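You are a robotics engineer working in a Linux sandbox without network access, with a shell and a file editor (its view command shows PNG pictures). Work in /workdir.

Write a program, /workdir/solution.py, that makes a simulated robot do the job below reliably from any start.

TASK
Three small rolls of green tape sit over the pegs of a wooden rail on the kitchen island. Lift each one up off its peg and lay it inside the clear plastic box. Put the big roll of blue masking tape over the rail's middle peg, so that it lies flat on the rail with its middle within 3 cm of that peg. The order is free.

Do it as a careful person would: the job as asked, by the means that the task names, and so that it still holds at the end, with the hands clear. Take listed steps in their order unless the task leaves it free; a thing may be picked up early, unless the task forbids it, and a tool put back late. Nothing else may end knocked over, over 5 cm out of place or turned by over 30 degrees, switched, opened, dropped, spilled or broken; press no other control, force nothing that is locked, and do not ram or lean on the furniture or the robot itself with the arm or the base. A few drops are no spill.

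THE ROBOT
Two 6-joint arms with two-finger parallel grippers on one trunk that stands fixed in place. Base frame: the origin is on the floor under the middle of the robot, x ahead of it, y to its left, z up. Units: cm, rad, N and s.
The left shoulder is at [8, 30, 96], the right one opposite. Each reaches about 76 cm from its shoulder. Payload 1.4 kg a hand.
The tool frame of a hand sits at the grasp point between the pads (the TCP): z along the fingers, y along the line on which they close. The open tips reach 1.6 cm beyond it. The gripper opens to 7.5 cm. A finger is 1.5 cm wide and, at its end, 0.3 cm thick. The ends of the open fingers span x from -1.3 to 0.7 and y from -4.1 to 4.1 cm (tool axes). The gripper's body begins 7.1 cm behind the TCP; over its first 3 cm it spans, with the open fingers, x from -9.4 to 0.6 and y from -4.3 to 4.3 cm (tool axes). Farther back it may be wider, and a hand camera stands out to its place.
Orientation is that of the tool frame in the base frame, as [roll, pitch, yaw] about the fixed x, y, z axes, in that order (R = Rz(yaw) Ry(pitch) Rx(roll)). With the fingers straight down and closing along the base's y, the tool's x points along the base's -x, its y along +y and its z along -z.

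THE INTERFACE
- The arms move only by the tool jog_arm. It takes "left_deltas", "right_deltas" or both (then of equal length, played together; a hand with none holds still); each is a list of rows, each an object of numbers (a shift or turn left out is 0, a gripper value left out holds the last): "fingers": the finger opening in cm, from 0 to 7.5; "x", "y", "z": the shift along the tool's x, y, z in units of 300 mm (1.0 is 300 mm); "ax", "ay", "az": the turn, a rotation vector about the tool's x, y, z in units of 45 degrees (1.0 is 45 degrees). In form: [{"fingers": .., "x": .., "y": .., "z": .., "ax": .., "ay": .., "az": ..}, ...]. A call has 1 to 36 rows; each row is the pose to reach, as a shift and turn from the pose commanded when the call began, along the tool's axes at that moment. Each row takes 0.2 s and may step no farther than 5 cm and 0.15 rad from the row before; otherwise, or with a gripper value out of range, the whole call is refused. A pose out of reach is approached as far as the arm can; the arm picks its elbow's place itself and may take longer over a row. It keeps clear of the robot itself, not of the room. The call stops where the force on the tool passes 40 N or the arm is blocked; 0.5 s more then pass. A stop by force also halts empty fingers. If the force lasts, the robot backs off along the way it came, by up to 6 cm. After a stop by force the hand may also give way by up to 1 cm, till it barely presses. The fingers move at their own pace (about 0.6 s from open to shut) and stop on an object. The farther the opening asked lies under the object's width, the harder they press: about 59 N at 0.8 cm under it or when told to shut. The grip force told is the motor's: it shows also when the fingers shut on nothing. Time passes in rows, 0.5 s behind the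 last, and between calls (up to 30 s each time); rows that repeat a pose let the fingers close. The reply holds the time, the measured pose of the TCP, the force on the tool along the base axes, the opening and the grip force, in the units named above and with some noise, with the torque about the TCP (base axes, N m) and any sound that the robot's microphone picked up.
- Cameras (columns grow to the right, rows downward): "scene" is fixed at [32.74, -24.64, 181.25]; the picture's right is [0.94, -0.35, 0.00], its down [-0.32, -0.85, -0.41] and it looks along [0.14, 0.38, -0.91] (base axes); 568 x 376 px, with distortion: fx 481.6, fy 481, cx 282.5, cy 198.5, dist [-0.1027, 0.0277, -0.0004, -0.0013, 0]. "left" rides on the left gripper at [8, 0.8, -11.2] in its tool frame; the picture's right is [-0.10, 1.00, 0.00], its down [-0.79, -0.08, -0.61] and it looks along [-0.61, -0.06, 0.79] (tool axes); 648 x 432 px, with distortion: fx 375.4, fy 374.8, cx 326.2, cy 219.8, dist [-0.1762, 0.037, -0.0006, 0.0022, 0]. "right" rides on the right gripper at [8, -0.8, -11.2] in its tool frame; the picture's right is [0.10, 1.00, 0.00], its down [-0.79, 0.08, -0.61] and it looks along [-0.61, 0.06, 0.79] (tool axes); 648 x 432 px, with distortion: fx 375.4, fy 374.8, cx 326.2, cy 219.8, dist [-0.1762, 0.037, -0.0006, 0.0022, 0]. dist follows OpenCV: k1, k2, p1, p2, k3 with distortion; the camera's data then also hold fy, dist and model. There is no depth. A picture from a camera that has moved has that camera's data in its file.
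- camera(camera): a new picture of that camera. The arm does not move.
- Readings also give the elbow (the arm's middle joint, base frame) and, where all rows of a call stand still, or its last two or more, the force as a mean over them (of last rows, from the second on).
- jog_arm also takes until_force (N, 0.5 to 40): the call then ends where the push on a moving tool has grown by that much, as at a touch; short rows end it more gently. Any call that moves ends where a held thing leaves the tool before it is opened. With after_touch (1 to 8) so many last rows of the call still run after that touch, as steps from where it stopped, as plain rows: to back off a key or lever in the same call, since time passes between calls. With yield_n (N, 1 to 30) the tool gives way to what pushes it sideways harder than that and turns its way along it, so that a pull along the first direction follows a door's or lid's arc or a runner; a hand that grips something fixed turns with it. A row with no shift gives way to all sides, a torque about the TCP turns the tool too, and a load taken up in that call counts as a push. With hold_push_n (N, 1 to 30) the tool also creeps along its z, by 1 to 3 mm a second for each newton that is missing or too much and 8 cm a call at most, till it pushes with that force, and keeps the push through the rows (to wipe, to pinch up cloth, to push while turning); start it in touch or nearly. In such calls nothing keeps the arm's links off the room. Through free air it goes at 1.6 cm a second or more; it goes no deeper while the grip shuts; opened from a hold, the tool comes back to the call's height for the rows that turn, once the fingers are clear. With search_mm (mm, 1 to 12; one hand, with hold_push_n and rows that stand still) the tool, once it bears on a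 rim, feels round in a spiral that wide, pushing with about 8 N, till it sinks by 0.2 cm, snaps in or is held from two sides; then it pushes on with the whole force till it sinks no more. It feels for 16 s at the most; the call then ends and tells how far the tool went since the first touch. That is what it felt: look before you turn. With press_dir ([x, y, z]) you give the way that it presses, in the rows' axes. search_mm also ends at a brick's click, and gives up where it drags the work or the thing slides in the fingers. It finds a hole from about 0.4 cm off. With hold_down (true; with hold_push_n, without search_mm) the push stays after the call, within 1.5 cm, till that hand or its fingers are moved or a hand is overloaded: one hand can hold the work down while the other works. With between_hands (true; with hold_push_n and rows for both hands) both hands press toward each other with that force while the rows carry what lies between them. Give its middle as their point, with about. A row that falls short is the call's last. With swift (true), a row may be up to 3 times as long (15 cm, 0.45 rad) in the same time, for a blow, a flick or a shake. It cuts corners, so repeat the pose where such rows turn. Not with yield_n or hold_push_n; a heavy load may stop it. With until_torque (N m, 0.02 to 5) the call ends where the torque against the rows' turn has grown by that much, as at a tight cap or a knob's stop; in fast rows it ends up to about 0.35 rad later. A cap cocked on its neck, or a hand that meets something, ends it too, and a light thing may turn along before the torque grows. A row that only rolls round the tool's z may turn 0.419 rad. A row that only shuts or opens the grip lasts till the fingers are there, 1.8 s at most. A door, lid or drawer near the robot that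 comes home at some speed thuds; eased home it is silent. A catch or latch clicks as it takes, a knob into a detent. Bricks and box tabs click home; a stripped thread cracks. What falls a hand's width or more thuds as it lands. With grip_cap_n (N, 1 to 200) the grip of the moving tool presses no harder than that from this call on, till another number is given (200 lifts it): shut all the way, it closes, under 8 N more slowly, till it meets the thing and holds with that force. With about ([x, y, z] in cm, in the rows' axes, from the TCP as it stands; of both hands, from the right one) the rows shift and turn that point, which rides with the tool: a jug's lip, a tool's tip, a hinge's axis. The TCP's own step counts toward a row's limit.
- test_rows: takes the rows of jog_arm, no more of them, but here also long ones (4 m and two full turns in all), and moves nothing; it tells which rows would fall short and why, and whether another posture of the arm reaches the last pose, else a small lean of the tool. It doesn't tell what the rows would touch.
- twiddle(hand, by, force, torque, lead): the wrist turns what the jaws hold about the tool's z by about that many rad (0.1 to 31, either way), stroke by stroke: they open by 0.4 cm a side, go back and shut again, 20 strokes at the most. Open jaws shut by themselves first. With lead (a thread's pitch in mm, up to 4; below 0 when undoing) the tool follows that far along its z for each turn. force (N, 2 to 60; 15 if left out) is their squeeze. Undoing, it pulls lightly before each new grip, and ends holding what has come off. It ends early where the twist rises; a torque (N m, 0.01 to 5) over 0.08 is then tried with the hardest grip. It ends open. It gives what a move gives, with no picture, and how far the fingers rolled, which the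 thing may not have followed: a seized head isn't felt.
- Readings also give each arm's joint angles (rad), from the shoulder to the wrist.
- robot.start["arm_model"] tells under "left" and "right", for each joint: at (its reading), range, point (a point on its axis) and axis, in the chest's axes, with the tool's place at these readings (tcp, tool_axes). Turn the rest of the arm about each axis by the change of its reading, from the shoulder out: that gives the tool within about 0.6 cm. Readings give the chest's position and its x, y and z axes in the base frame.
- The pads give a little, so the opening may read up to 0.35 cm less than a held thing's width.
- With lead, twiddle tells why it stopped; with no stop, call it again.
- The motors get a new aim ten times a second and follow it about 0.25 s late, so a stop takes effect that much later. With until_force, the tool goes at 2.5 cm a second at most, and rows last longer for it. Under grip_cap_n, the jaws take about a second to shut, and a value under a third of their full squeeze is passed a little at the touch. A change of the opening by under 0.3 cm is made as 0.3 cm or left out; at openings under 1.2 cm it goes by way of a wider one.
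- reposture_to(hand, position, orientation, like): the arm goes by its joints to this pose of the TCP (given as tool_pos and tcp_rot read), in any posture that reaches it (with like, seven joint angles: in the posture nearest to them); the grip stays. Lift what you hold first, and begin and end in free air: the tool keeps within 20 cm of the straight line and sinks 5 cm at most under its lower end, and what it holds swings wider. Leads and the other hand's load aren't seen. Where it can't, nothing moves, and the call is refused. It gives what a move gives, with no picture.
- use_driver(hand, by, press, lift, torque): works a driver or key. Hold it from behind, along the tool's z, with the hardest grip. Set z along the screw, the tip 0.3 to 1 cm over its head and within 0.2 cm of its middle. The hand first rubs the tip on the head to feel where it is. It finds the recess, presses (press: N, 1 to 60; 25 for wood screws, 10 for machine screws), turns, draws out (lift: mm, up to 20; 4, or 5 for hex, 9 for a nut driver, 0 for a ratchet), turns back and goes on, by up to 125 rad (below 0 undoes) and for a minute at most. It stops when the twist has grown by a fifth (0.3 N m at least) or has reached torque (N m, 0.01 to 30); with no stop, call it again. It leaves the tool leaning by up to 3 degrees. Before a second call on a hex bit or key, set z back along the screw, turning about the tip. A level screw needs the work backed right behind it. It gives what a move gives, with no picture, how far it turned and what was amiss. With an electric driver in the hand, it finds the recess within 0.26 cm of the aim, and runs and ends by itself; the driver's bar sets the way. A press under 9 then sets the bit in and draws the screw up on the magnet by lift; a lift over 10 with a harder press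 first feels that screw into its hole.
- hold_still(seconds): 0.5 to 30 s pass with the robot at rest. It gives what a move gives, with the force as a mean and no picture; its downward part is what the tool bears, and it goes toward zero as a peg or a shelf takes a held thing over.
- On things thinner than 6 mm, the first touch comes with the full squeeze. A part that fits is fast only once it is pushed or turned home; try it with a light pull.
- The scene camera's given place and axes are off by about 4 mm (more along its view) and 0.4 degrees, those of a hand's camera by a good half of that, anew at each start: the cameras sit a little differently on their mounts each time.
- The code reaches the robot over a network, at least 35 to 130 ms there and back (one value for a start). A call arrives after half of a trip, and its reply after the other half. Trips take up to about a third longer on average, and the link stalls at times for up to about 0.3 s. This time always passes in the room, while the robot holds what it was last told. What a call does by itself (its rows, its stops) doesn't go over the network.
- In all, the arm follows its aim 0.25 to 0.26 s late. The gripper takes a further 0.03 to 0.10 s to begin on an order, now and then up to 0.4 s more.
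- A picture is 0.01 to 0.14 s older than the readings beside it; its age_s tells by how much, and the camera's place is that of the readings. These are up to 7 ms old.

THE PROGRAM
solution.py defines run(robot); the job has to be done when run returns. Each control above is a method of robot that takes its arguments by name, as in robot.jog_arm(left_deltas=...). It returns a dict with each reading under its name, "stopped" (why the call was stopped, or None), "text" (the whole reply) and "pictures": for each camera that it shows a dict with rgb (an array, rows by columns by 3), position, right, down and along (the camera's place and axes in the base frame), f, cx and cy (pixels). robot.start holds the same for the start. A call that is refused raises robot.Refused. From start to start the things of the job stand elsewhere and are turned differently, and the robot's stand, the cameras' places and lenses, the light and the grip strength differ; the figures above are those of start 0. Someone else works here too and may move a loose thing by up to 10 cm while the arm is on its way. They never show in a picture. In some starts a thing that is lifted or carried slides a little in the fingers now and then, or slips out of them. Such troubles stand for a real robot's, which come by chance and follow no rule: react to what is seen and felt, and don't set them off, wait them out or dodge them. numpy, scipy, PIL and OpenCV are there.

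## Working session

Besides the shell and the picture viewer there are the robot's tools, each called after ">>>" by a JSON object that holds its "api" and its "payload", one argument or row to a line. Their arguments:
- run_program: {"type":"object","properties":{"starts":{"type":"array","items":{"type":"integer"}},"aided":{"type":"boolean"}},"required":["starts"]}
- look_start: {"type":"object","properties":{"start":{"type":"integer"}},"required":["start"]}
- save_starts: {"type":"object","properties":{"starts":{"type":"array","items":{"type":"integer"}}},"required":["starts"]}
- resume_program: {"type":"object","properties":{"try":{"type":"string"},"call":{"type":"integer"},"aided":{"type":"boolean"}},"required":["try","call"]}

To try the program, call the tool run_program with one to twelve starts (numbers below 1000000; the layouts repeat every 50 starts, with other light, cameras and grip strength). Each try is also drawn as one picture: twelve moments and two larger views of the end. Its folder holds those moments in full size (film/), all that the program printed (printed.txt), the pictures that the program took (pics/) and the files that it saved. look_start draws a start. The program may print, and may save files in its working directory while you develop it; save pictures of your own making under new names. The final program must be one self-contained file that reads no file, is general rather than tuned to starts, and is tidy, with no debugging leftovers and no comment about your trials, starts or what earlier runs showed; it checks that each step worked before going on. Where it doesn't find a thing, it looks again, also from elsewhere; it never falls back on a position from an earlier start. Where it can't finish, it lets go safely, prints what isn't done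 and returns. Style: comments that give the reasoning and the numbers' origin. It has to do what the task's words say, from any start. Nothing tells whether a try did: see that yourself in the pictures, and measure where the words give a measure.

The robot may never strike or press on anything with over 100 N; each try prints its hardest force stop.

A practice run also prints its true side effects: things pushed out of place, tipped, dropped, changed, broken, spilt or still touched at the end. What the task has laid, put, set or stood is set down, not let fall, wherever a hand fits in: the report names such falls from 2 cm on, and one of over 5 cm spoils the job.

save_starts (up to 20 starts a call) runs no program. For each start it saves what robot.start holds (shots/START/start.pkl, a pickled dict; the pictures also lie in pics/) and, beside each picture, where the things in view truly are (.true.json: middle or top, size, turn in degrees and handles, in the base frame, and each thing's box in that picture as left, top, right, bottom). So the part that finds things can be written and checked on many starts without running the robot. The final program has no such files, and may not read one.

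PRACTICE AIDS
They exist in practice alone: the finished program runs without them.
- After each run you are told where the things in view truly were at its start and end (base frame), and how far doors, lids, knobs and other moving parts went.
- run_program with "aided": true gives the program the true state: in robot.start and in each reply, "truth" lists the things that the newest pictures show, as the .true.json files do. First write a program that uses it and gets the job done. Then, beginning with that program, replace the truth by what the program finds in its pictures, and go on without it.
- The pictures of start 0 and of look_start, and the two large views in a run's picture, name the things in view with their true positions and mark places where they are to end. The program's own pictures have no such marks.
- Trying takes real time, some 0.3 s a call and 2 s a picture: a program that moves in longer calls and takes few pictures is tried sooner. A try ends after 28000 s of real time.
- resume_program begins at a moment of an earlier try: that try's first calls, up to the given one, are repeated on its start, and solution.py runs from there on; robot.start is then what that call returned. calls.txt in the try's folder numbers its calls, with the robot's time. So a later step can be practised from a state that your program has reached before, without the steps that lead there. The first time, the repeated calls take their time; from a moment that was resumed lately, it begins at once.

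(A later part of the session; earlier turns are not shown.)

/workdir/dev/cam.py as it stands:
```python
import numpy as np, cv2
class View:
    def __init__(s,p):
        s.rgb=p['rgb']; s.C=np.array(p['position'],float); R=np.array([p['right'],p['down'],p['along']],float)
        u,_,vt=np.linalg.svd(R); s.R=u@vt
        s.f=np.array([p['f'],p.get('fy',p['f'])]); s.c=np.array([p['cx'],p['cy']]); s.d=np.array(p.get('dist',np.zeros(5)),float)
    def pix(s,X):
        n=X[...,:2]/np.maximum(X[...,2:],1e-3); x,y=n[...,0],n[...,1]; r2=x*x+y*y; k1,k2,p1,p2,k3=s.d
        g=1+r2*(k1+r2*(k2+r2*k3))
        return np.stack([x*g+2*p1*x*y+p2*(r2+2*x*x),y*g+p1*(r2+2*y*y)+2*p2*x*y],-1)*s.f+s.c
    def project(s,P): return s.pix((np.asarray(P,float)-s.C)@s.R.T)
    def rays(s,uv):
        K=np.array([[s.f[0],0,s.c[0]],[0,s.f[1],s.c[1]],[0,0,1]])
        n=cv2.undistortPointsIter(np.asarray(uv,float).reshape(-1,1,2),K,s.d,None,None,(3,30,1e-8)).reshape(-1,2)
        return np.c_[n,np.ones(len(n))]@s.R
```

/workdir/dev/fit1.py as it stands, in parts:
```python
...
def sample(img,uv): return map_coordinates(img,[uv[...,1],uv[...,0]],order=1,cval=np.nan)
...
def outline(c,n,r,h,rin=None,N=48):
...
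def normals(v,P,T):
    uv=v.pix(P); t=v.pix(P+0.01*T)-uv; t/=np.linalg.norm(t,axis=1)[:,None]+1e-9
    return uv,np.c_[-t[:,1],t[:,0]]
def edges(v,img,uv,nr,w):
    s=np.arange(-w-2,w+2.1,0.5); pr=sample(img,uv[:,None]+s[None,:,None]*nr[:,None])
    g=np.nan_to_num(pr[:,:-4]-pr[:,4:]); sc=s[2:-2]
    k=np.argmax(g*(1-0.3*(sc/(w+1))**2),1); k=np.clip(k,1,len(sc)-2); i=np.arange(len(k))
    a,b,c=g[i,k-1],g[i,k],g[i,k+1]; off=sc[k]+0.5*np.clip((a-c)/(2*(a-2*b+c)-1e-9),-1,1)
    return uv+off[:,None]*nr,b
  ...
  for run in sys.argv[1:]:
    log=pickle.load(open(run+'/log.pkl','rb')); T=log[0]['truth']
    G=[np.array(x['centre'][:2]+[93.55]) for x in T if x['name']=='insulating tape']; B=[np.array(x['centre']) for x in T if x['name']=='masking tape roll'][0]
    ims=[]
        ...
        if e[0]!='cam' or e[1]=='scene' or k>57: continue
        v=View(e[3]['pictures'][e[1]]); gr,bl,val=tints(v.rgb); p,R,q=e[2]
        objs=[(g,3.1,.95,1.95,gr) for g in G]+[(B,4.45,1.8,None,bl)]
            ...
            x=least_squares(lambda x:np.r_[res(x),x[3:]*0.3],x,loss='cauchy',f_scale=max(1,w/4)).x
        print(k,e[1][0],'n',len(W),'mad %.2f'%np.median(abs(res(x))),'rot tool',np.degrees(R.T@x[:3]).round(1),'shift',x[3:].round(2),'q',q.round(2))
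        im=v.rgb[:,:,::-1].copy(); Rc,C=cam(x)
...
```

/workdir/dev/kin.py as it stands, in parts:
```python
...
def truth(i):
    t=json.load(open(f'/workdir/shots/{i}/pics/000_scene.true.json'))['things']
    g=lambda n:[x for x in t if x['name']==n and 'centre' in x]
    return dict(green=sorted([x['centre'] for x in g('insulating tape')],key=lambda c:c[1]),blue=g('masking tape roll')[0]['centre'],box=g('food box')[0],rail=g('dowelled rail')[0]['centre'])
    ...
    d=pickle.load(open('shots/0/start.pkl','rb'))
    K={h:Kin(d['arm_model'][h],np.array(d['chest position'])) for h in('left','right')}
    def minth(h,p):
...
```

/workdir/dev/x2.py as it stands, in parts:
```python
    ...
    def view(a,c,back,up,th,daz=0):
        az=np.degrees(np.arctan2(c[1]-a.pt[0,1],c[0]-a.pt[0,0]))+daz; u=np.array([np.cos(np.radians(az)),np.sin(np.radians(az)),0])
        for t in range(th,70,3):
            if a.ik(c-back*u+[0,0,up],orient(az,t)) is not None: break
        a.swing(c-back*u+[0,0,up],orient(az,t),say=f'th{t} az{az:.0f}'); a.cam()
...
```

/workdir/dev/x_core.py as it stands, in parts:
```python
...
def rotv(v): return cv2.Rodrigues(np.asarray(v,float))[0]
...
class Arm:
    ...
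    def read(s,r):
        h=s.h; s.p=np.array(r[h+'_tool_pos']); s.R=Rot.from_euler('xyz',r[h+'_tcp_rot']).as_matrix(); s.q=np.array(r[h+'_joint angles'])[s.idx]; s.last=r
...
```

```bash
cd /workdir; cat > dev/fit2.py <<'E'
from fit1 import *
def tints2(rgb):
    f=cv2.GaussianBlur(rgb.astype('f4'),(0,0),0.7); r,g,b=f[...,0],f[...,1],f[...,2]
    return (g-0.75*r-0.25*b)/255, (b-r)/255, f.max(2)
data=[]
dims=np.array([3.1,.95,1.95,93.55,4.45,1.8,90.6,0,0.])
for run,seed in (('runs/007_start0',{'left':(-.8,-4.5,-.8,-1.5,-.8,.6),'right':(0,0,-.8,-.8,0,.3)}),('runs/007_start20',{'left':(-.5,0,0,-.3,.3,0),'right':(.6,.5,.5,-.5,0,0)})):
    log=pickle.load(open(run+'/log.pkl','rb')); T=log[0]['truth']
    G=[np.array(x['centre']) for x in T if x['name']=='insulating tape']; B=[np.array(x['centre']) for x in T if x['name']=='masking tape roll'][0]
    for k,e in enumerate(log[1:]):
        if e[0]!='cam' or e[1]=='scene' or k>57 or (k in(21,23) and run[-2]=='t'): continue
        v=View(e[3]['pictures'][e[1]]); s=np.array(seed[e[1]])
        data.append(dict(run=run,k=k,h=e[1],v=v,t=tints2(v.rgb),p=e[2][0],R=e[2][1],G=G,B=B,x=np.r_[e[2][1]@np.radians(s[:3]),s[3:]]))
def cam(d,x):
    Q=rotv(x[:3]); v=d['v']; return v.R@Q.T, d['p']+Q@(v.C-d['p'])+x[3:]
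def objs(d,D): return [(np.r_[g[:2],D[3]],D[0],D[1],D[2],0) for g in d['G']]+[(np.r_[d['B'][:2],D[6]],D[4],D[5],None,1)]
def step(d,w):
    v=d['v']; Rc,C=cam(d,d['x']); W=[];E=[];Nn=[];J=[]
    for c,r,h,ri,t in objs(d,dims):
        if (Rc@(c-C))[2]<5: continue
        P,Tn=outline(Rc@(c-C),Rc[:,2],r,h,ri); uv,nr=normals(v,P,Tn); ee,st=edges(v,d['t'][t],uv,nr,w)
        ok=(st>0.04)&(sample(d['t'][2],ee+4*nr)>70)
        Pw=P[ok]@Rc+C; rel=Pw-c; rad=np.linalg.norm(rel[:,:2],axis=1); j=np.zeros((ok.sum(),3,9)); u=np.c_[rel[:,:2]/rad[:,None],0*rad]
        if t==0:
            j[rad>2.5,:,0]=u[rad>2.5]; j[rad<2.5,:,2]=u[rad<2.5]; j[:,2,1]=rel[:,2]/h; j[:,2,3]=1
        else:
            j[:,:,4]=u; j[:,2,5]=rel[:,2]/h; j[:,2,6]=1
        W.append(Pw);E.append(ee[ok]-dims[7+t]*nr[ok]);Nn.append(nr[ok]);J.append((j,np.full(ok.sum(),t)))
    W,E,Nn=map(np.vstack,(W,E,Nn)); tt=np.concatenate([j[1] for j in J]); J=np.vstack([j[0] for j in J])
    def res(x,dd=np.zeros(9)):
        Rc,C=cam(d,x); return ((v.pix((W+J@dd-C)@Rc.T)-E)*Nn).sum(1)+dd[7+tt]
    d['x']=least_squares(lambda x:np.r_[res(x),x[3:]*0.1],d['x'],loss='cauchy',f_scale=max(.5,w/4)).x
    r=res(d['x']); Jx=np.array([(res(d['x']+1e-4*e)-r)/1e-4 for e in np.eye(6)]).T; Jd=np.array([(res(d['x'],1e-3*e)-r)/1e-3 for e in np.eye(9)]).T
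    wt=1/np.sqrt(1+(r/.7)**2); Jx*=wt[:,None]; Jd*=wt[:,None]
    Jd-=Jx@np.linalg.lstsq(Jx,Jd,rcond=None)[0]; d['mad']=np.median(abs(r)); d['W']=W
    return Jd,r*wt
for it,w in enumerate((14,10,6,4,3,3,3,3,3)):
    o=[step(d,w) for d in data]
    if it>=2:
        Jd=np.vstack([a for a,b in o]); r=np.concatenate([b for a,b in o]); pr=np.diag([1,1,1,1e4,1,1,1,.1,.1])
        dims+=-np.linalg.solve(Jd.T@Jd+pr@pr,Jd.T@r)
    print(dims.round(3),np.median([d['mad'] for d in data]).round(2))
for d in data[::2]: print(d['k'],d['h'][0],'mad %.2f'%d['mad'],np.degrees(d['R'].T@d['x'][:3]).round(1),d['x'][3:].round(2))
pickle.dump([dict(run=d['run'],k=d['k'],cam=cam(d,d['x']),mad=d['mad']) for d in data],open('out/truecam.pkl','wb'))
E
python3 dev/fit2.py
```

```text
[ 3.1   0.95  1.95 93.55  4.45  1.8  90.6   0.    0.  ] 0.53
[ 3.1   0.95  1.95 93.55  4.45  1.8  90.6   0.    0.  ] 0.51
[ 3.069  0.953  2.02  93.55   4.683  1.792 90.647 -0.184 -0.284] nan
[ 3.07   0.954  2.02  93.55   4.709  1.794 90.644 -0.234 -0.374] nan
[ 3.07   0.954  2.02  93.55   4.71   1.799 90.649 -0.241 -0.398] nan
[ 3.07   0.954  2.02  93.55   4.71   1.798 90.649 -0.244 -0.389] nan
[ 3.07   0.954  2.02  93.55   4.71   1.798 90.65  -0.244 -0.385] nan
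[ 3.07   0.954  2.02  93.55   4.71   1.798 90.65  -0.245 -0.388] nan
[ 3.07   0.954  2.02  93.55   4.709  1.798 90.65  -0.245 -0.386] nan
3 l mad 0.12 [-0.2 -3.6 -0.7] [-1.01 -0.78  0.71]
7 l mad 0.13 [-0.1 -3.4 -0.6] [-1.31 -0.62  0.58]
11 l mad 0.12 [ 0.  -3.5 -0.6] [-1.29 -0.65  0.83]
15 l mad 0.11 [ 1.3 -3.3 -1.4] [-1.11 -0.95  0.73]
19 l mad 0.10 [-0.2 -3.2 -0.7] [-1.39 -1.12  0.57]
27 l mad 0.15 [-0.1 -3.5 -0.5] [-1.07 -0.97  0.82]
33 r mad 0.12 [-1.  -0.1 -0.8] [-0.33  0.01  0.08]
37 r mad 0.15 [-1.1  0.1 -1. ] [-0.33 -0.05 -0.07]
41 r mad 0.17 [-1.   0.2 -1.1] [-0.38 -0.1  -0.16]
45 r mad 0.12 [-1.1  0.4 -1. ] [-0.3  0.  -0.1]
49 r mad 0.13 [-1.  -0.2 -0.7] [-0.45  0.25  0.26]
53 r mad 0.11 [-1.   0.2 -1. ] [-0.39 -0.01 -0.07]
3 l mad 0.14 [-0.1  0.6 -0.3] [-0.03  0.34  0.03]
7 l mad 0.12 [ 0.1  0.7 -0.1] [-0.01  0.43 -0.12]
11 l mad 0.11 [0.2 0.7 0. ] [-0.01  0.41 -0.21]
15 l mad 0.12 [-0.2  0.8  0.1] [-0.04  0.39 -0.13]
19 l mad 0.16 [-0.1  1.  -0.3] [ 0.12  0.38 -0.06]
23 l mad 0.10 [-0.2  0.9 -0. ] [ 0.15  0.55 -0.21]
27 l mad 0.17 [ 0.1  0.8 -0. ] [-0.15  0.21  0.11]
33 r mad 0.12 [-0.3  0.4  0.4] [-0.1   0.01 -0.23]
37 r mad 0.16 [-0.3  0.5  0.3] [-0.09 -0.01 -0.39]
41 r mad 0.16 [-0.2  0.6  0.3] [-0.19 -0.02 -0.43]
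45 r mad 0.12 [-0.1  0.6  0.2] [-0.02 -0.02 -0.38]
49 r mad 0.14 [-0.1  0.3  0.4] [-0.26  0.11 -0.03]
53 r mad 0.11 [-0.1  0.7  0.2] [-0.17 -0.15 -0.39]
numpy/_core/fromnumeric.py:3860: RuntimeWarning: Mean of empty slice.
  return _methods._mean(a, axis=axis, dtype=dtype,
numpy/_core/_methods.py:144: RuntimeWarning: invalid value encountered in scalar divide
  ret = ret.dtype.type(ret / rcount)
```

```bash
cd /workdir; python3 - <<'E'
import sys,pickle; sys.path.insert(0,'dev')
from cam import *
tc=pickle.load(open('out/truecam.pkl','rb')); logs={r:pickle.load(open(r+'/log.pkl','rb')) for r in set(t['run'] for t in tc)}
cols=[]
for t in tc:
    if (t['run'][-2:],t['k']) not in (('t0',47),('20',47),('20',19)): continue
    log=logs[t['run']]; e=log[t['k']+1]; v=View(e[3]['pictures'][e[1]]); v.R,v.C=t['cam']
    b=[x for x in log[0]['truth'] if x['name']=='food box' and 'centre' in x][0]; a=np.radians(b['yaw']); u=np.array([np.cos(a),np.sin(a),0]); w=np.array([-u[1],u[0],0])
    s=30; X,Y=np.meshgrid(np.arange(-10,10,1/s),np.arange(-6,6,1/s)); ims=[]
    for z in (94.9,89.1):
        P=np.r_[b['centre'][:2],z]+X[...,None]*u+Y[...,None]*w; uv=v.project(P).astype('f4')
        im=cv2.remap(v.rgb[:,:,::-1],uv[...,0],uv[...,1],cv2.INTER_CUBIC); im=np.clip((im.astype(float)-np.median(im))*3+150,0,255).astype('u1')
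        for x in range(-9,10):
            for y in range(-5,6): cv2.circle(im,(int((x+10)*s),int((y+6)*s)),3 if x==y==0 else 1,(0,0,255),-1)
        ims.append(im)
    cols.append(np.vstack(ims))
cv2.imwrite('out/m.png',np.hstack(cols))
E
```

```text
(no output)
```

View /workdir/out/m.png

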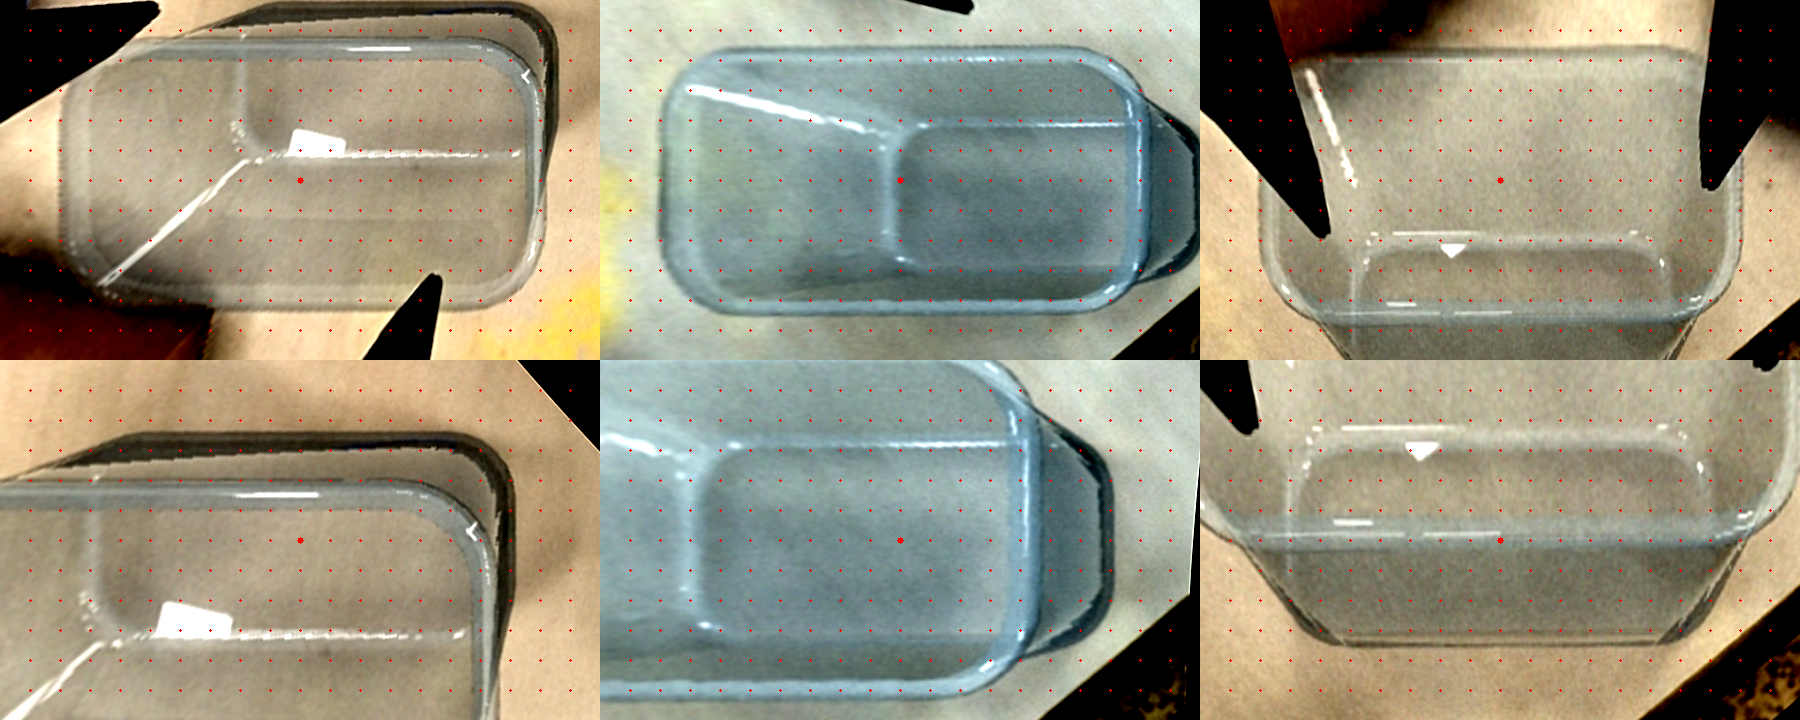

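```bash
cd /workdir; mkdir -p src; cat > src/a_base.py <<'E'
"""Move three green tape rolls from their pegs into the clear box, then ring the middle peg
with the blue roll.

The scene camera tells roughly where things are. Every grasp and every placing is then aimed
with the hand's own camera, because the arm's readings are off by up to 2 cm and 6 degrees,
while the camera rides with the fingers. Units: cm, N and s; angles in rad unless noted.
"""
from collections import namedtuple

import cv2
import numpy as np
from scipy.optimize import least_squares
from scipy.spatial.transform import Rotation

UP = np.array([0.0, 0.0, 1.0])

# Measured sizes of the island and of the things of the job.
TABLE = 88.85                       # height of the island's top
RAIL_TOP = TABLE + 3.75
RAIL_HALF = np.array([13.0, 3.0])   # half length and half width
PEG_PITCH = 8.0
PEG_TOP = RAIL_TOP + 2.5
BOX_RIM = TABLE + 5.95              # height of the middle of the rim's bead
BOX_FLOOR = TABLE + 0.35
BOX_HALF = np.array([8.1, 4.5])     # half length and half width over the rim
BOX_CORNER = 2.2                    # radius of the rim's corners

# A roll: outer radius, half height, radius at which its colour ends inside, and the weights of
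# red, green and blue that make its colour stand out from wood, grey and the pale blue floor.
Roll = namedtuple("Roll", "name radius half bore weights")
GREEN = Roll("green roll", 3.08, 0.95, 2.02, (-0.7, 1.0, -0.3))
BLUE = Roll("blue roll", 4.70, 1.80, 3.80, (0.0, -1.0, 1.0))


# ---------------------------------------------------------------- geometry

def turn(vector):
    """Rotation matrix of a rotation vector."""
    return cv2.Rodrigues(np.asarray(vector, float))[0]


def turn_of(matrix):
    """Rotation vector of a rotation matrix."""
    return Rotation.from_matrix(matrix).as_rotvec()


def norm(vector):
    return float(np.linalg.norm(vector))


def heading(angle):
    return np.array([np.cos(angle), np.sin(angle), 0.0])


def at_height(point, z):
    return np.array([point[0], point[1], z])


def apart(a, b):
    """Distance of two points as seen from above."""
    return norm(a[:2] - b[:2])


def tilt_of(axis):
    """Angle between a roll's axis and the vertical."""
    return float(np.arccos(min(1.0, abs(axis[2]))))


def hand_axes(azimuth, pitch):
    """Tool axes with a level closing line and the fingers leaning toward azimuth by pitch."""
    z = np.sin(pitch) * heading(azimuth) - np.cos(pitch) * UP
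    y = heading(azimuth + np.pi / 2)
    return np.column_stack([np.cross(y, z), y, z])


def rounded_distance(xy, half, corner):
    """Signed distance from a rounded rectangle about the origin, negative inside."""
    d = np.abs(xy) - (half - corner)
    return np.linalg.norm(np.maximum(d, 0), axis=-1) + np.minimum(d.max(-1), 0) - corner


class Place(namedtuple("Place", "centre yaw")):
    """Where the box or the rail stands; yaw is the direction of its length."""

    @property
    def axes(self):
        return turn(self.yaw * UP)

    def local(self, points):
        return ((points - self.centre) @ self.axes)[..., :2]


E
cat > src/b_vision.py <<'E'
# ---------------------------------------------------------------- pictures

class View:
    """A picture with its lens and its camera's place (rows of axes: right, down, along)."""

    def __init__(self, picture):
        self.rgb = cv2.GaussianBlur(picture["rgb"].astype(np.float32), (0, 0), 0.7)
        self.position = np.array(picture["position"], float)
        given = [picture["right"], picture["down"], picture["along"]]
        u, _, vt = np.linalg.svd(np.array(given, float))
        self.axes = u @ vt
        self.focal = np.array([picture["f"], picture.get("fy", picture["f"])])
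        self.middle = np.array([picture["cx"], picture["cy"]])
        self.dist = np.array(picture.get("dist", np.zeros(5)), float)
        # The robot is dark and grey; nothing of the job is.
        bright = self.rgb.max(2)
        self.dark = ((bright < 90) & (bright - self.rgb.min(2) < 18)).astype(np.float32)

    def project(self, points):
        seen = (points - self.position) @ self.axes.T
        depth = np.maximum(seen[..., 2], 0.01)
        x, y = seen[..., 0] / depth, seen[..., 1] / depth
        k1, k2, p1, p2, k3 = self.dist
        r2 = x * x + y * y
        gain = 1 + r2 * (k1 + r2 * (k2 + r2 * k3))
        bent = np.stack([x * gain + 2 * p1 * x * y + p2 * (r2 + 2 * x * x),
                         y * gain + 2 * p2 * x * y + p1 * (r2 + 2 * y * y)], -1)
        return np.clip(bent * self.focal + self.middle, -9999, 9999)

    def outward(self, points, tangents):
        """Pixels of points on an outline, and the outline's outward normals in the picture."""
        pixels = self.project(points)
        along = self.project(points + 0.01 * tangents) - pixels
        along /= np.linalg.norm(along, axis=1, keepdims=True) + 1e-9
        return pixels, np.column_stack([-along[:, 1], along[:, 0]])

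    def pixels_per_cm(self, point):
        return self.focal[0] / norm(point - self.position)

    def tint(self, roll):
        """How strongly each pixel has the roll's colour; linear, so edges stay in place."""
        return self.rgb @ np.array(roll.weights, np.float32) / 255

    def purity(self, roll):
        """The tint without the brightness: about 0 on wood and 0.2 to 0.5 on the roll."""
        return self.tint(roll) * 255 / (self.rgb.max(2) + 25)


def sample(image, pixels, outside=0.0):
    """Values of an image at an array of pixels with one or two leading dimensions."""
    grid = pixels.astype(np.float32).reshape(len(pixels), -1, 2)
    values = cv2.remap(image, grid, None, cv2.INTER_LINEAR, borderValue=(outside,) * 4)
    return values.reshape(pixels.shape[:-1] + image.shape[2:])


def level_grid(centre, reach, cell):
    """Points of a level grid that reaches so far in x and y from its centre."""
    x, y = np.meshgrid(*[np.arange(-r, r + cell / 2, cell) for r in reach])
    return centre + np.stack([x, y, 0 * x], -1)


# ---------------------------------------------------------------- finding rolls

Sighting = namedtuple("Sighting", "centre axis support")


def roll_outline(roll, centre, axis, eye, count=48):
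    """Points and tangents of the edges at which a roll's colour ends, seen from eye."""
    height = (eye - centre) @ axis
    toward = eye - centre - height * axis
    distance = norm(toward) + 1e-6
    toward /= distance
    aside = np.cross(axis, toward)
    angles = (np.arange(count) + 0.5) * 2 * np.pi / count
    radial = np.outer(np.cos(angles), toward) + np.outer(np.sin(angles), aside)
    along = np.cross(axis, radial)
    wall_seen = np.cos(angles) > roll.radius / distance
    points, tangents = [], []
    for side in (1, -1):
        face = centre + side * roll.half * axis
        face_seen = side * height > roll.half
        # A rim is on the silhouette where just one of the two surfaces at it shows.
        edge = wall_seen != face_seen
        points.append(face + roll.radius * radial[edge])
        tangents.append(along[edge] * (side if face_seen else -side))
        if side * height > roll.half + 0.12 * distance:
            points.append(face + roll.bore * radial[::2])
            tangents.append(-side * along[::2])
        if distance > 1.5 * roll.radius:
            graze = np.arccos(roll.radius / distance)
            flank = roll.radius * (np.cos(graze) * toward + side * np.sin(graze) * aside)
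            points.append(centre + flank + np.outer(np.linspace(-0.7, 0.7, 5) * roll.half, axis))
            tangents.append(np.tile(side * axis, (5, 1)))
    return np.vstack(points), np.vstack(tangents)


def strongest_edges(image, pixels, normals, window):
    """Offset along each normal at which the image falls most steeply, and by how much."""
    steps = np.arange(-window - 1.5, window + 1.6, 0.5)
    profile = sample(image, pixels[:, None] + steps[:, None] * normals[:, None], np.nan)
    fall = np.nan_to_num(profile[:, :-4] - profile[:, 4:])
    steps = steps[2:-2]
    best = np.argmax(fall * (1 - 0.3 * (steps / steps[-1]) ** 2), 1).clip(1, len(steps) - 2)
    before, peak, after = (fall[np.arange(len(best)), best + i] for i in (-1, 0, 1))
    between = np.clip((before - after) / (2 * (before - 2 * peak + after) - 1e-9), -1, 1)
    return steps[best] + 0.5 * between, peak


def fit_roll(view, roll, centre, axis, height_doubt, axis_doubt):
    """Fit a roll's outline to the picture's edges, from a guess that is within 0.7 cm.

    The doubts (cm, rad) say how far the guessed height and axis may be off. The support of
    the result is the share of the unhidden outline that lies on an edge.
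    """
    tint = view.tint(roll)
    scale = view.pixels_per_cm(centre)
    state = np.zeros(6)                                  # shift and turn from the guess
    for reach in (0.8, 0.5, 0.3, 0.15, 0.1):
        rotation = turn(state[3:])
        points, tangents = roll_outline(roll, centre + state[:3], rotation @ axis, view.position)
        pixels, normals = view.outward(points, tangents)
        window = max(2.0, round(reach * scale))
        offsets, falls = strongest_edges(tint, pixels, normals, window)
        edges = pixels + offsets[:, None] * normals
        unhidden = sample(view.dark, pixels, 1.0) < 0.5
        # An edge against the robot may be a finger's edge in front of the roll.
        free = sample(view.dark, edges + 3 * normals, 1.0) < 0.5
        good = free & (falls > 0.03)
        if good.sum() < 16:
            return Sighting(centre, axis, 0.0)
        body = (points[good] - centre - state[:3]) @ rotation

        def misfit(s):
            moved = view.project(centre + s[:3] + body @ turn(s[3:]).T)
            return ((moved - edges[good]) * normals[good]).sum(1)

        for _ in range(3):
            weight = 1 / np.sqrt(1 + (misfit(state) / max(0.5, window / 5)) ** 2)
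            state = least_squares(lambda s: np.r_[weight * misfit(s), s[:2] / 3, s[2] / height_doubt,
                                                  s[3:] / axis_doubt], state, max_nfev=4).x
    on_edge = (np.abs(misfit(state)) < 1.0).sum()
    support = on_edge / max((unhidden & free).sum(), on_edge, 0.5 * len(points))
    return Sighting(centre + state[:3], turn(state[3:]) @ axis, float(support))


def search_roll(view, roll, centre, axis, reach):
    """The place within reach of centre where a roll's outline best encloses its colour."""
    purity = np.clip(view.purity(roll), 0, 0.2)
    points, tangents = roll_outline(roll, centre, axis, view.position, 24)
    _, normals = view.outward(points, tangents)
    band = normals * max(1.5, 0.25 * view.pixels_per_cm(centre))
    across = np.arange(-reach, reach + 0.01, 0.3)
    sight = (centre - view.position) / norm(centre - view.position)
    right = np.cross(view.axes[1], sight)
    frame = np.array([right / norm(right), np.cross(sight, right / norm(right)), sight])
    shifts = np.stack(np.meshgrid(across, across, across[::2]), -1).reshape(-1, 3) @ frame
    pixels = view.project(points + shifts[:, None])
    score = (sample(purity, pixels - band) - sample(purity, pixels + band)).mean(1)
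    return centre + shifts[np.argmax(score)]


def flat_rolls(view, roll, z, region):
    """Rolls that lie flat at height z in a region (centre, reach), seen from far above."""
    cell = 0.25
    grid = level_grid(at_height(region[0], z + roll.half), region[1], cell)
    purity = np.clip(sample(view.purity(roll), view.project(grid)), 0, 0.2)
    offsets = level_grid(np.zeros(3), (roll.radius + 0.5,) * 2, cell)
    radius = np.linalg.norm(offsets, axis=2)
    face = ((radius > roll.bore + 0.1) & (radius < roll.radius - 0.1)).astype(np.float32)
    hole = (radius < 0.5 * roll.bore).astype(np.float32)
    score = cv2.filter2D(purity, -1, face / face.sum() - hole / hole.sum())
    found = []
    for _ in range(8):
        best = np.unravel_index(np.argmax(score), score.shape)
        if score[best] < 0.06:
            break
        score[np.linalg.norm(grid - grid[best], axis=2) < roll.radius] = 0
        seen = fit_roll(view, roll, at_height(grid[best], z), UP, 0.01, 0.001)
        if seen.support > 0.5:
            found.append(seen)
    return sorted(found, key=lambda seen: -seen.support)


# ---------------------------------------------------------------- finding the box

def rim_outline(inset, count=160):
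    """Evenly spaced points and outward normals of the box's rim, in the box's own axes."""
    angles = np.linspace(0, 2 * np.pi, 2000, endpoint=False) + 1e-3
    normals = np.column_stack([np.cos(angles), np.sin(angles)])
    points = np.sign(normals) * (BOX_HALF - BOX_CORNER) + (BOX_CORNER - inset) * normals
    points, normals = np.vstack([points, points[:1]]), np.vstack([normals, normals[:1]])
    length = np.r_[0, np.cumsum(np.linalg.norm(np.diff(points, axis=0), axis=1))]
    marks = (np.arange(count) + 0.5) * length[-1] / count
    return [np.column_stack([np.interp(marks, length, c) for c in values.T] + [0 * marks])
            for values in (points, normals)]


def edge_directions(view, grid, cell):
    """Edges of the picture laid onto a level grid, as (cos, sin) of twice their direction.

    Their strength is capped low, so that the clear box's faint rim counts as much as the
    mallet or the island's edge, and only a whole outline scores well.
    """
    pixels = view.project(grid)
    top = np.log(sample(view.rgb, pixels, np.nan) + 20)
    channels = np.dstack([top.mean(2), 1.5 * (top[..., 2] - top[..., 0])])
    dx, dy = (np.nan_to_num(cv2.Sobel(channels, cv2.CV_32F, *order)) / (8 * cell)
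              for order in ((1, 0), (0, 1)))
    parts = [(dx * dx - dy * dy).sum(2), (2 * dx * dy).sum(2), (dx * dx + dy * dy).sum(2)]
    cos2, sin2, energy = (cv2.GaussianBlur(part, (0, 0), 0.17 / cell) for part in parts)
    return np.dstack([cos2, sin2]) / (energy[..., None] + 0.06 ** 2)


def search_box(view, region, yaws, cell, z=BOX_RIM):
    """The best match of the rim's outline within a region, and its score from 0 to 1."""
    margin = 10.0
    grid = level_grid(at_height(region[0], z), np.add(region[1], margin), cell)
    field = edge_directions(view, grid, cell).astype(np.float32)
    points, normals = rim_outline(0.2)
    half = int(round(margin / cell))
    best = (-1.0, None)
    for yaw in yaws:
        rotation = turn(yaw * UP)
        cells = np.round(points @ rotation.T / cell).astype(int) + half
        nx, ny, _ = (normals @ rotation.T).T
        template = np.zeros((2 * half + 1, 2 * half + 1, 2), np.float32)
        np.add.at(template, (cells[:, 1], cells[:, 0]), np.c_[nx * nx - ny * ny, 2 * nx * ny])
        _, score, _, (i, j) = cv2.minMaxLoc(cv2.matchTemplate(field, template, cv2.TM_CCORR))
        if score / len(points) > best[0]:
            best = (score / len(points), Place(grid[j + half, i + half], yaw))
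    return best


E
cat > dev/t_scene.py <<'E'
import sys,pickle,time; sys.path.insert(0,'/workdir/dev')
exec(open('/workdir/src/a_base.py').read()+open('/workdir/src/b_vision.py').read())
from kin import truth
REG=(np.array([58,0,0.]),(30,56))
for i in map(int,sys.argv[1:]) if sys.argv[1:] else range(60):
    d=pickle.load(open(f'shots/{i}/start.pkl','rb')); t=truth(i); v=View(d['pictures']['scene']); t0=time.time()
    G=flat_rolls(v,GREEN,RAIL_TOP+.95,REG); B=flat_rolls(v,BLUE,TABLE+1.8,REG)
    e=np.array([min((g.centre-tg for tg in t['green']),key=norm)[:2] for g in G]); m=e.mean(0)
    s,b=search_box(v,REG,np.radians(np.arange(0,180,4)),0.25)
    eb=(b.centre-t['box']['centre'])[:2]-m; ey=(np.degrees(b.yaw)-t['box']['yaw']+90)%180-90
    print(i,len(G),'%.2f'%min(g.support for g in G),m.round(1),'%.2f'%abs(e-m).max(),'| B',[(round(x.support,2),round(norm((x.centre-t['blue'])[:2]-m),1)) for x in B],'| box %.2f %.1f %.0f'%(s,norm(eb),ey),'%.1fs'%(time.time()-t0))
E
python3 dev/t_scene.py
```

```text
0 3 0.87 [-0.9  0. ] 0.04 | B [(1.0, 0.0)] | box 0.78 0.3 0 0.6s
1 3 0.94 [0.2 0.5] 0.06 | B [(0.99, 0.1)] | box 0.77 0.2 1 0.6s
2 3 0.91 [-0.1 -0.1] 0.03 | B [(0.88, 0.0)] | box 0.74 0.5 2 0.6s
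3 3 0.88 [-0.  -0.7] 0.07 | B [(0.96, 0.2)] | box 0.80 0.4 -2 0.6s
4 3 0.91 [-0.7 -0. ] 0.01 | B [(1.0, 0.0)] | box 0.78 0.4 -2 0.6s
5 3 0.93 [-0.3 -0.7] 0.04 | B [(0.97, 0.1)] | box 0.80 0.3 2 0.6s
6 3 1.00 [-0.6  0.1] 0.03 | B [(1.0, 0.0)] | box 0.76 0.3 -2 0.6s
7 3 0.91 [-0.9 -0. ] 0.07 | B [(1.0, 0.2)] | box 0.80 0.3 2 0.6s
8 3 0.93 [0.3 0. ] 0.01 | B [(0.94, 0.0)] | box 0.77 0.4 0 0.6s
9 3 0.89 [0.6 0.4] 0.01 | B [(0.94, 0.0)] | box 0.75 0.3 -1 0.6s
10 3 0.98 [ 0.3 -0.4] 0.03 | B [(0.91, 0.0)] | box 0.72 0.4 -2 0.6s
11 3 0.91 [-0.   0.9] 0.07 | B [(1.0, 0.1)] | box 0.81 0.5 -2 0.6s
12 3 0.94 [-0.1  0.2] 0.04 | B [(0.93, 0.1)] | box 0.81 0.4 3 0.6s
13 3 0.94 [-0.5  0.9] 0.06 | B [(0.96, 0.1)] | box 0.75 0.2 -1 0.6s
14 3 0.91 [ 0.8 -0.8] 0.05 | B [(1.0, 0.1)] | box 0.73 0.1 1 0.7s
15 3 1.00 [ 0.3 -0.5] 0.01 | B [(0.96, 0.0)] | box 0.77 0.2 1 0.7s
16 3 0.85 [-0.8 -0.4] 0.02 | B [(1.0, 0.0)] | box 0.77 0.4 0 0.6s
17 3 0.88 [-0.  -0.6] 0.03 | B [(1.0, 0.1)] | box 0.78 0.6 -3 0.6s
18 3 0.90 [ 1.5 -0.1] 0.07 | B [(1.0, 0.2)] | box 0.78 0.4 -2 0.6s
19 3 1.00 [ 0.7 -0.1] 0.03 | B [(0.78, 0.1)] | box 0.72 0.5 0 0.6s
20 3 0.90 [-0.3  0.6] 0.03 | B [(1.0, 0.1)] | box 0.79 0.4 -2 0.6s
21 3 0.94 [1.  0.8] 0.12 | B [(0.99, 0.3)] | box 0.81 0.8 1 0.6s
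22 3 0.90 [0.4 0.5] 0.05 | B [(1.0, 0.1)] | box 0.67 0.3 1 0.7s
23 3 0.88 [-0.1 -0.8] 0.02 | B [(0.74, 0.1)] | box 0.75 0.6 0 0.7s
24 3 0.95 [0.7 0.6] 0.06 | B [(1.0, 0.1)] | box 0.75 0.4 0 0.6s
25 3 0.94 [-0.9  0.2] 0.05 | B [(0.91, 0.1)] | box 0.73 0.3 0 0.7s
26 3 0.93 [-1.1  0.3] 0.05 | B [(0.99, 0.1)] | box 0.68 0.3 -1 0.6s
27 3 0.93 [ 0.4 -0.8] 0.02 | B [(0.98, 0.1)] | box 0.73 0.0 2 0.6s
28 3 0.93 [ 0.4 -0.3] 0.02 | B [(1.0, 0.1)] | box 0.78 0.2 -1 0.6s
29 3 0.91 [0. 0.] 0.02 | B [(0.97, 0.0)] | box 0.78 0.4 -2 0.6s
30 3 0.89 [ 0.2 -0.1] 0.07 | B [(1.0, 0.2)] | box 0.81 0.5 -1 0.6s
31 3 0.94 [-0.3  0.6] 0.03 | B [(0.85, 0.0)] | box 0.63 0.6 -3 0.7s
32 3 0.93 [-0.  -0.1] 0.01 | B [(1.0, 0.1)] | box 0.79 0.3 4 0.7s
33 3 0.91 [-0.2  0.6] 0.07 | B [(0.95, 0.1)] | box 0.70 0.6 0 0.6s
34 3 0.91 [0.9 0. ] 0.12 | B [(0.95, 0.2)] | box 0.72 0.3 0 0.7s
35 3 0.95 [0.4 0.1] 0.05 | B [(1.0, 0.1)] | box 0.72 0.2 -3 0.6s
36 3 0.89 [-0.1 -0.1] 0.02 | B [(0.93, 0.0)] | box 0.82 0.3 1 0.6s
37 3 0.93 [0.5 0.4] 0.02 | B [(0.91, 0.1)] | box 0.74 24.7 6 0.7s
38 3 0.93 [ 0.4 -0. ] 0.11 | B [(1.0, 0.3)] | box 0.79 0.1 2 0.6s
39 3 0.91 [0.2 0.9] 0.07 | B [(0.93, 0.1)] | box 0.78 0.7 -1 0.6s
40 3 0.88 [ 0. -0.] 0.03 | B [(0.89, 0.1)] | box 0.75 0.1 2 0.5s
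41 3 0.82 [-0.7  0.7] 0.07 | B [(0.98, 0.1)] | box 0.83 0.6 2 0.5s
42 3 0.90 [-0.6 -0.2] 0.05 | B [(0.99, 0.2)] | box 0.83 0.7 -1 0.7s
43 3 0.92 [ 0.4 -0.4] 0.03 | B [(0.98, 0.0)] | box 0.73 0.4 2 0.7s
44 3 0.84 [ 0.5 -0.4] 0.04 | B [(0.85, 0.1)] | box 0.76 0.3 -1 0.6s
45 3 0.99 [-0.5  0.4] 0.07 | B [(0.93, 0.1)] | box 0.67 13.5 -2 0.6s
46 3 0.89 [-0.   0.1] 0.04 | B [(1.0, 0.0)] | box 0.79 0.2 1 0.6s
47 3 0.90 [0.1 0.1] 0.07 | B [(0.99, 0.1)] | box 0.82 0.6 -1 0.6s
48 3 0.85 [0.2 0.1] 0.05 | B [(0.93, 0.1)] | box 0.78 0.4 1 0.6s
49 3 0.88 [-0.4  1.1] 0.04 | B [(0.94, 0.1)] | box 0.76 26.6 69 0.7s
50 3 0.84 [ 0.2 -0.1] 0.01 | B [(0.98, 0.0)] | box 0.69 0.4 0 0.6s
51 3 0.84 [-0.2  0.3] 0.07 | B [(0.86, 0.2)] | box 0.69 0.6 -3 0.6s
52 3 0.83 [ 0.6 -0.6] 0.03 | B [(0.96, 0.1)] | box 0.73 0.4 -2 0.6s
53 3 1.00 [ 0.6 -0.7] 0.03 | B [(0.9, 0.0)] | box 0.72 0.3 2 0.6s
54 3 0.91 [-0.1  0.5] 0.06 | B [(1.0, 0.1)] | box 0.75 0.4 -2 0.5s
55 3 0.85 [0.6 0.6] 0.12 | B [(1.0, 0.2)] | box 0.86 0.8 2 0.6s
56 3 0.87 [0.2 1.2] 0.12 | B [(1.0, 0.2)] | box 0.77 0.5 2 0.5s
57 3 0.91 [ 0.2 -0.1] 0.05 | B [(1.0, 0.1)] | box 0.78 0.4 2 0.7s
58 3 0.93 [-0.8  1. ] 0.05 | B [(0.97, 0.1)] | box 0.74 0.6 4 0.6s
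59 3 0.83 [0.4 0.3] 0.03 | B [(0.95, 0.0)] | box 0.77 0.6 -1 0.5s
```

```bash
cd /workdir; cat > dev/t_prof.py <<'E'
import sys,pickle,time; sys.path.insert(0,'/workdir/dev')
exec(open('/workdir/src/a_base.py').read()+open('/workdir/src/b_vision.py').read())
from kin import truth
np.set_printoptions(linewidth=200,suppress=True)
REG=(np.array([58,0,0.]),(30,56)); ins=np.arange(-.8,1.21,.2); PL=[];PB=[];ims=[]
for i in range(60):
    d=pickle.load(open(f'shots/{i}/start.pkl','rb')); t=truth(i); v=View(d['pictures']['scene'])
    G=flat_rolls(v,GREEN,RAIL_TOP+.95,REG); m=np.mean([min((g.centre-tg for tg in t['green']),key=norm) for g in G],0)
    b=Place(at_height(t['box']['centre']+m,BOX_RIM),np.radians(t['box']['yaw']))
    L=np.log(v.rgb+20); pr=np.array([sample(L,v.project(b.centre+rim_outline(s)[0]@b.axes.T)) for s in ins])
    l=np.median(pr.mean(2)-pr[0].mean(1),1); bb=pr[...,2]-pr[...,0]; bb=np.median(bb-bb[0],1); PL.append(l);PB.append(bb)
    if i in (37,45,49,19,31,22):
        g=level_grid(at_height(b.centre,BOX_RIM),(28,28),0.2); top=sample(v.rgb,v.project(g)); tl=np.log(top+20); tt=tl[...,2]-tl[...,0]
        tt=np.clip((tt-np.median(tt[120:160,120:160]))*900+150,0,255); ims.append(np.vstack([top[...,::-1],np.dstack([tt]*3)]))
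cv2.imwrite('out/m.png',np.hstack(ims).astype('u1'))
print(ins.round(1))
for P in (PL,PB): print((100*np.percentile(P,[5,50,95],axis=0)).round(1))
tc=pickle.load(open('out/truecam.pkl','rb')); logs={r:pickle.load(open(r+'/log.pkl','rb')) for r in set(t['run'] for t in tc)}
ins=np.arange(-.4,.91,.1); print(ins.round(1))
for t in tc:
    if t['k'] not in (47,49,19): continue
    log=logs[t['run']]; e=log[t['k']+1]; v=View(e[3]['pictures'][e[1]]); v.axes,v.position=t['cam']
    x=[x for x in log[0]['truth'] if x['name']=='food box' and 'centre' in x][0]; b=Place(at_height(x['centre'],BOX_RIM),np.radians(x['yaw']))
    L=np.log(v.rgb+20); pr=np.array([sample(L,v.project(b.centre+rim_outline(s)[0]@b.axes.T),np.nan) for s in ins]); far=(rim_outline(0)[1]@b.axes.T@(b.centre-v.position))>0
    l=pr.mean(2)-pr[0].mean(1); bb=pr[...,2]-pr[...,0]; bb=bb-bb[0]
    for n,k in (('far',far),('near',~far)): print(t['k'],n,(100*np.nanmedian(l[:,k],1)).round().astype(int),(100*np.nanmedian(bb[:,k],1)).round().astype(int))
E
python3 dev/t_prof.py
```

```text
[-0.8 -0.6 -0.4 -0.2 -0.   0.2  0.4  0.6  0.8  1.   1.2]
[[  0.   -0.5  -1.2  -2.4  -3.6  -4.   -4.1  -7.9 -12.3 -13.  -13. ]
 [  0.   -0.3  -0.7  -1.3  -1.5  -1.   -1.   -3.6  -6.3  -7.6  -7.7]
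 [  0.   -0.   -0.2  -0.4   0.9   2.9   4.1   3.2  -0.6  -1.5  -1.2]]
[[0.  0.  0.3 1.  2.4 3.8 4.4 4.5 4.  3.5 3.2]
 [0.  0.2 0.7 1.7 3.4 5.1 5.9 5.8 5.4 5.2 5.1]
 [0.  0.4 1.2 3.  5.1 6.4 7.3 7.3 6.6 6.2 6.1]]
[-0.4 -0.3 -0.2 -0.1 -0.   0.1  0.2  0.3  0.4  0.5  0.6  0.7  0.8  0.9]
19 far [ 0  0  0 -1 -1 -1 -1  1  3  6  8  9  9  9] [0 0 1 3 4 6 6 7 7 8 8 8 8 8]
19 near [ 0  2  3  5  7  9 12 13 14 14 13 11 10 10] [0 1 2 3 3 3 5 5 4 4 3 3 3 3]
47 far [ 0  0  0 -1 -3 -3 -5 -4 -2 -1  0  1  1  0] [0 0 1 2 3 4 5 6 6 7 6 7 6 6]
47 near [ 0 -1 -3 -3  0  2  3  3  2  1  3  4  3  3] [0 1 2 4 5 6 5 5 5 4 3 2 2 1]
49 far [ 0  0  0  0 -1  0  0  2  3  4  5  5  7  7] [0 0 1 2 4 6 7 7 8 8 8 8 8 8]
49 near [ 0 -1 -4 -2 -2 -1 -1 -1 -3 -4 -4 -4 -5 -5] [0 0 2 4 6 6 6 7 7 6 5 3 3 3]
19 far [ 0  0  0 -2 -5 -7 -6 -4 -3 -4 -6 -6 -6 -6] [0 0 0 1 2 4 5 5 5 5 5 5 4 4]
19 near [ 0  0  0 -1 -3 -3  2  5  4 -1 -5 -5 -6 -6] [0 0 0 1 4 6 7 7 7 5 4 3 3 3]
47 far [ 0  0  0 -1 -2  0  1  2  3  3  3  5  6  6] [0 0 1 2 3 4 5 5 5 5 5 5 5 5]
47 near [0 0 1 1 1 3 3 5 5 5 4 3 3 2] [0 1 2 2 3 3 4 5 4 4 3 2 1 1]
49 far [ 0  0 -1 -2 -3 -4 -2  1  2  4  3  3  4  4] [0 0 1 2 3 4 5 6 6 6 6 6 6 6]
49 near [0 0 1 4 4 6 8 8 8 7 6 5 5 5] [0 0 2 3 3 3 4 4 4 3 2 1 1 1]
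```

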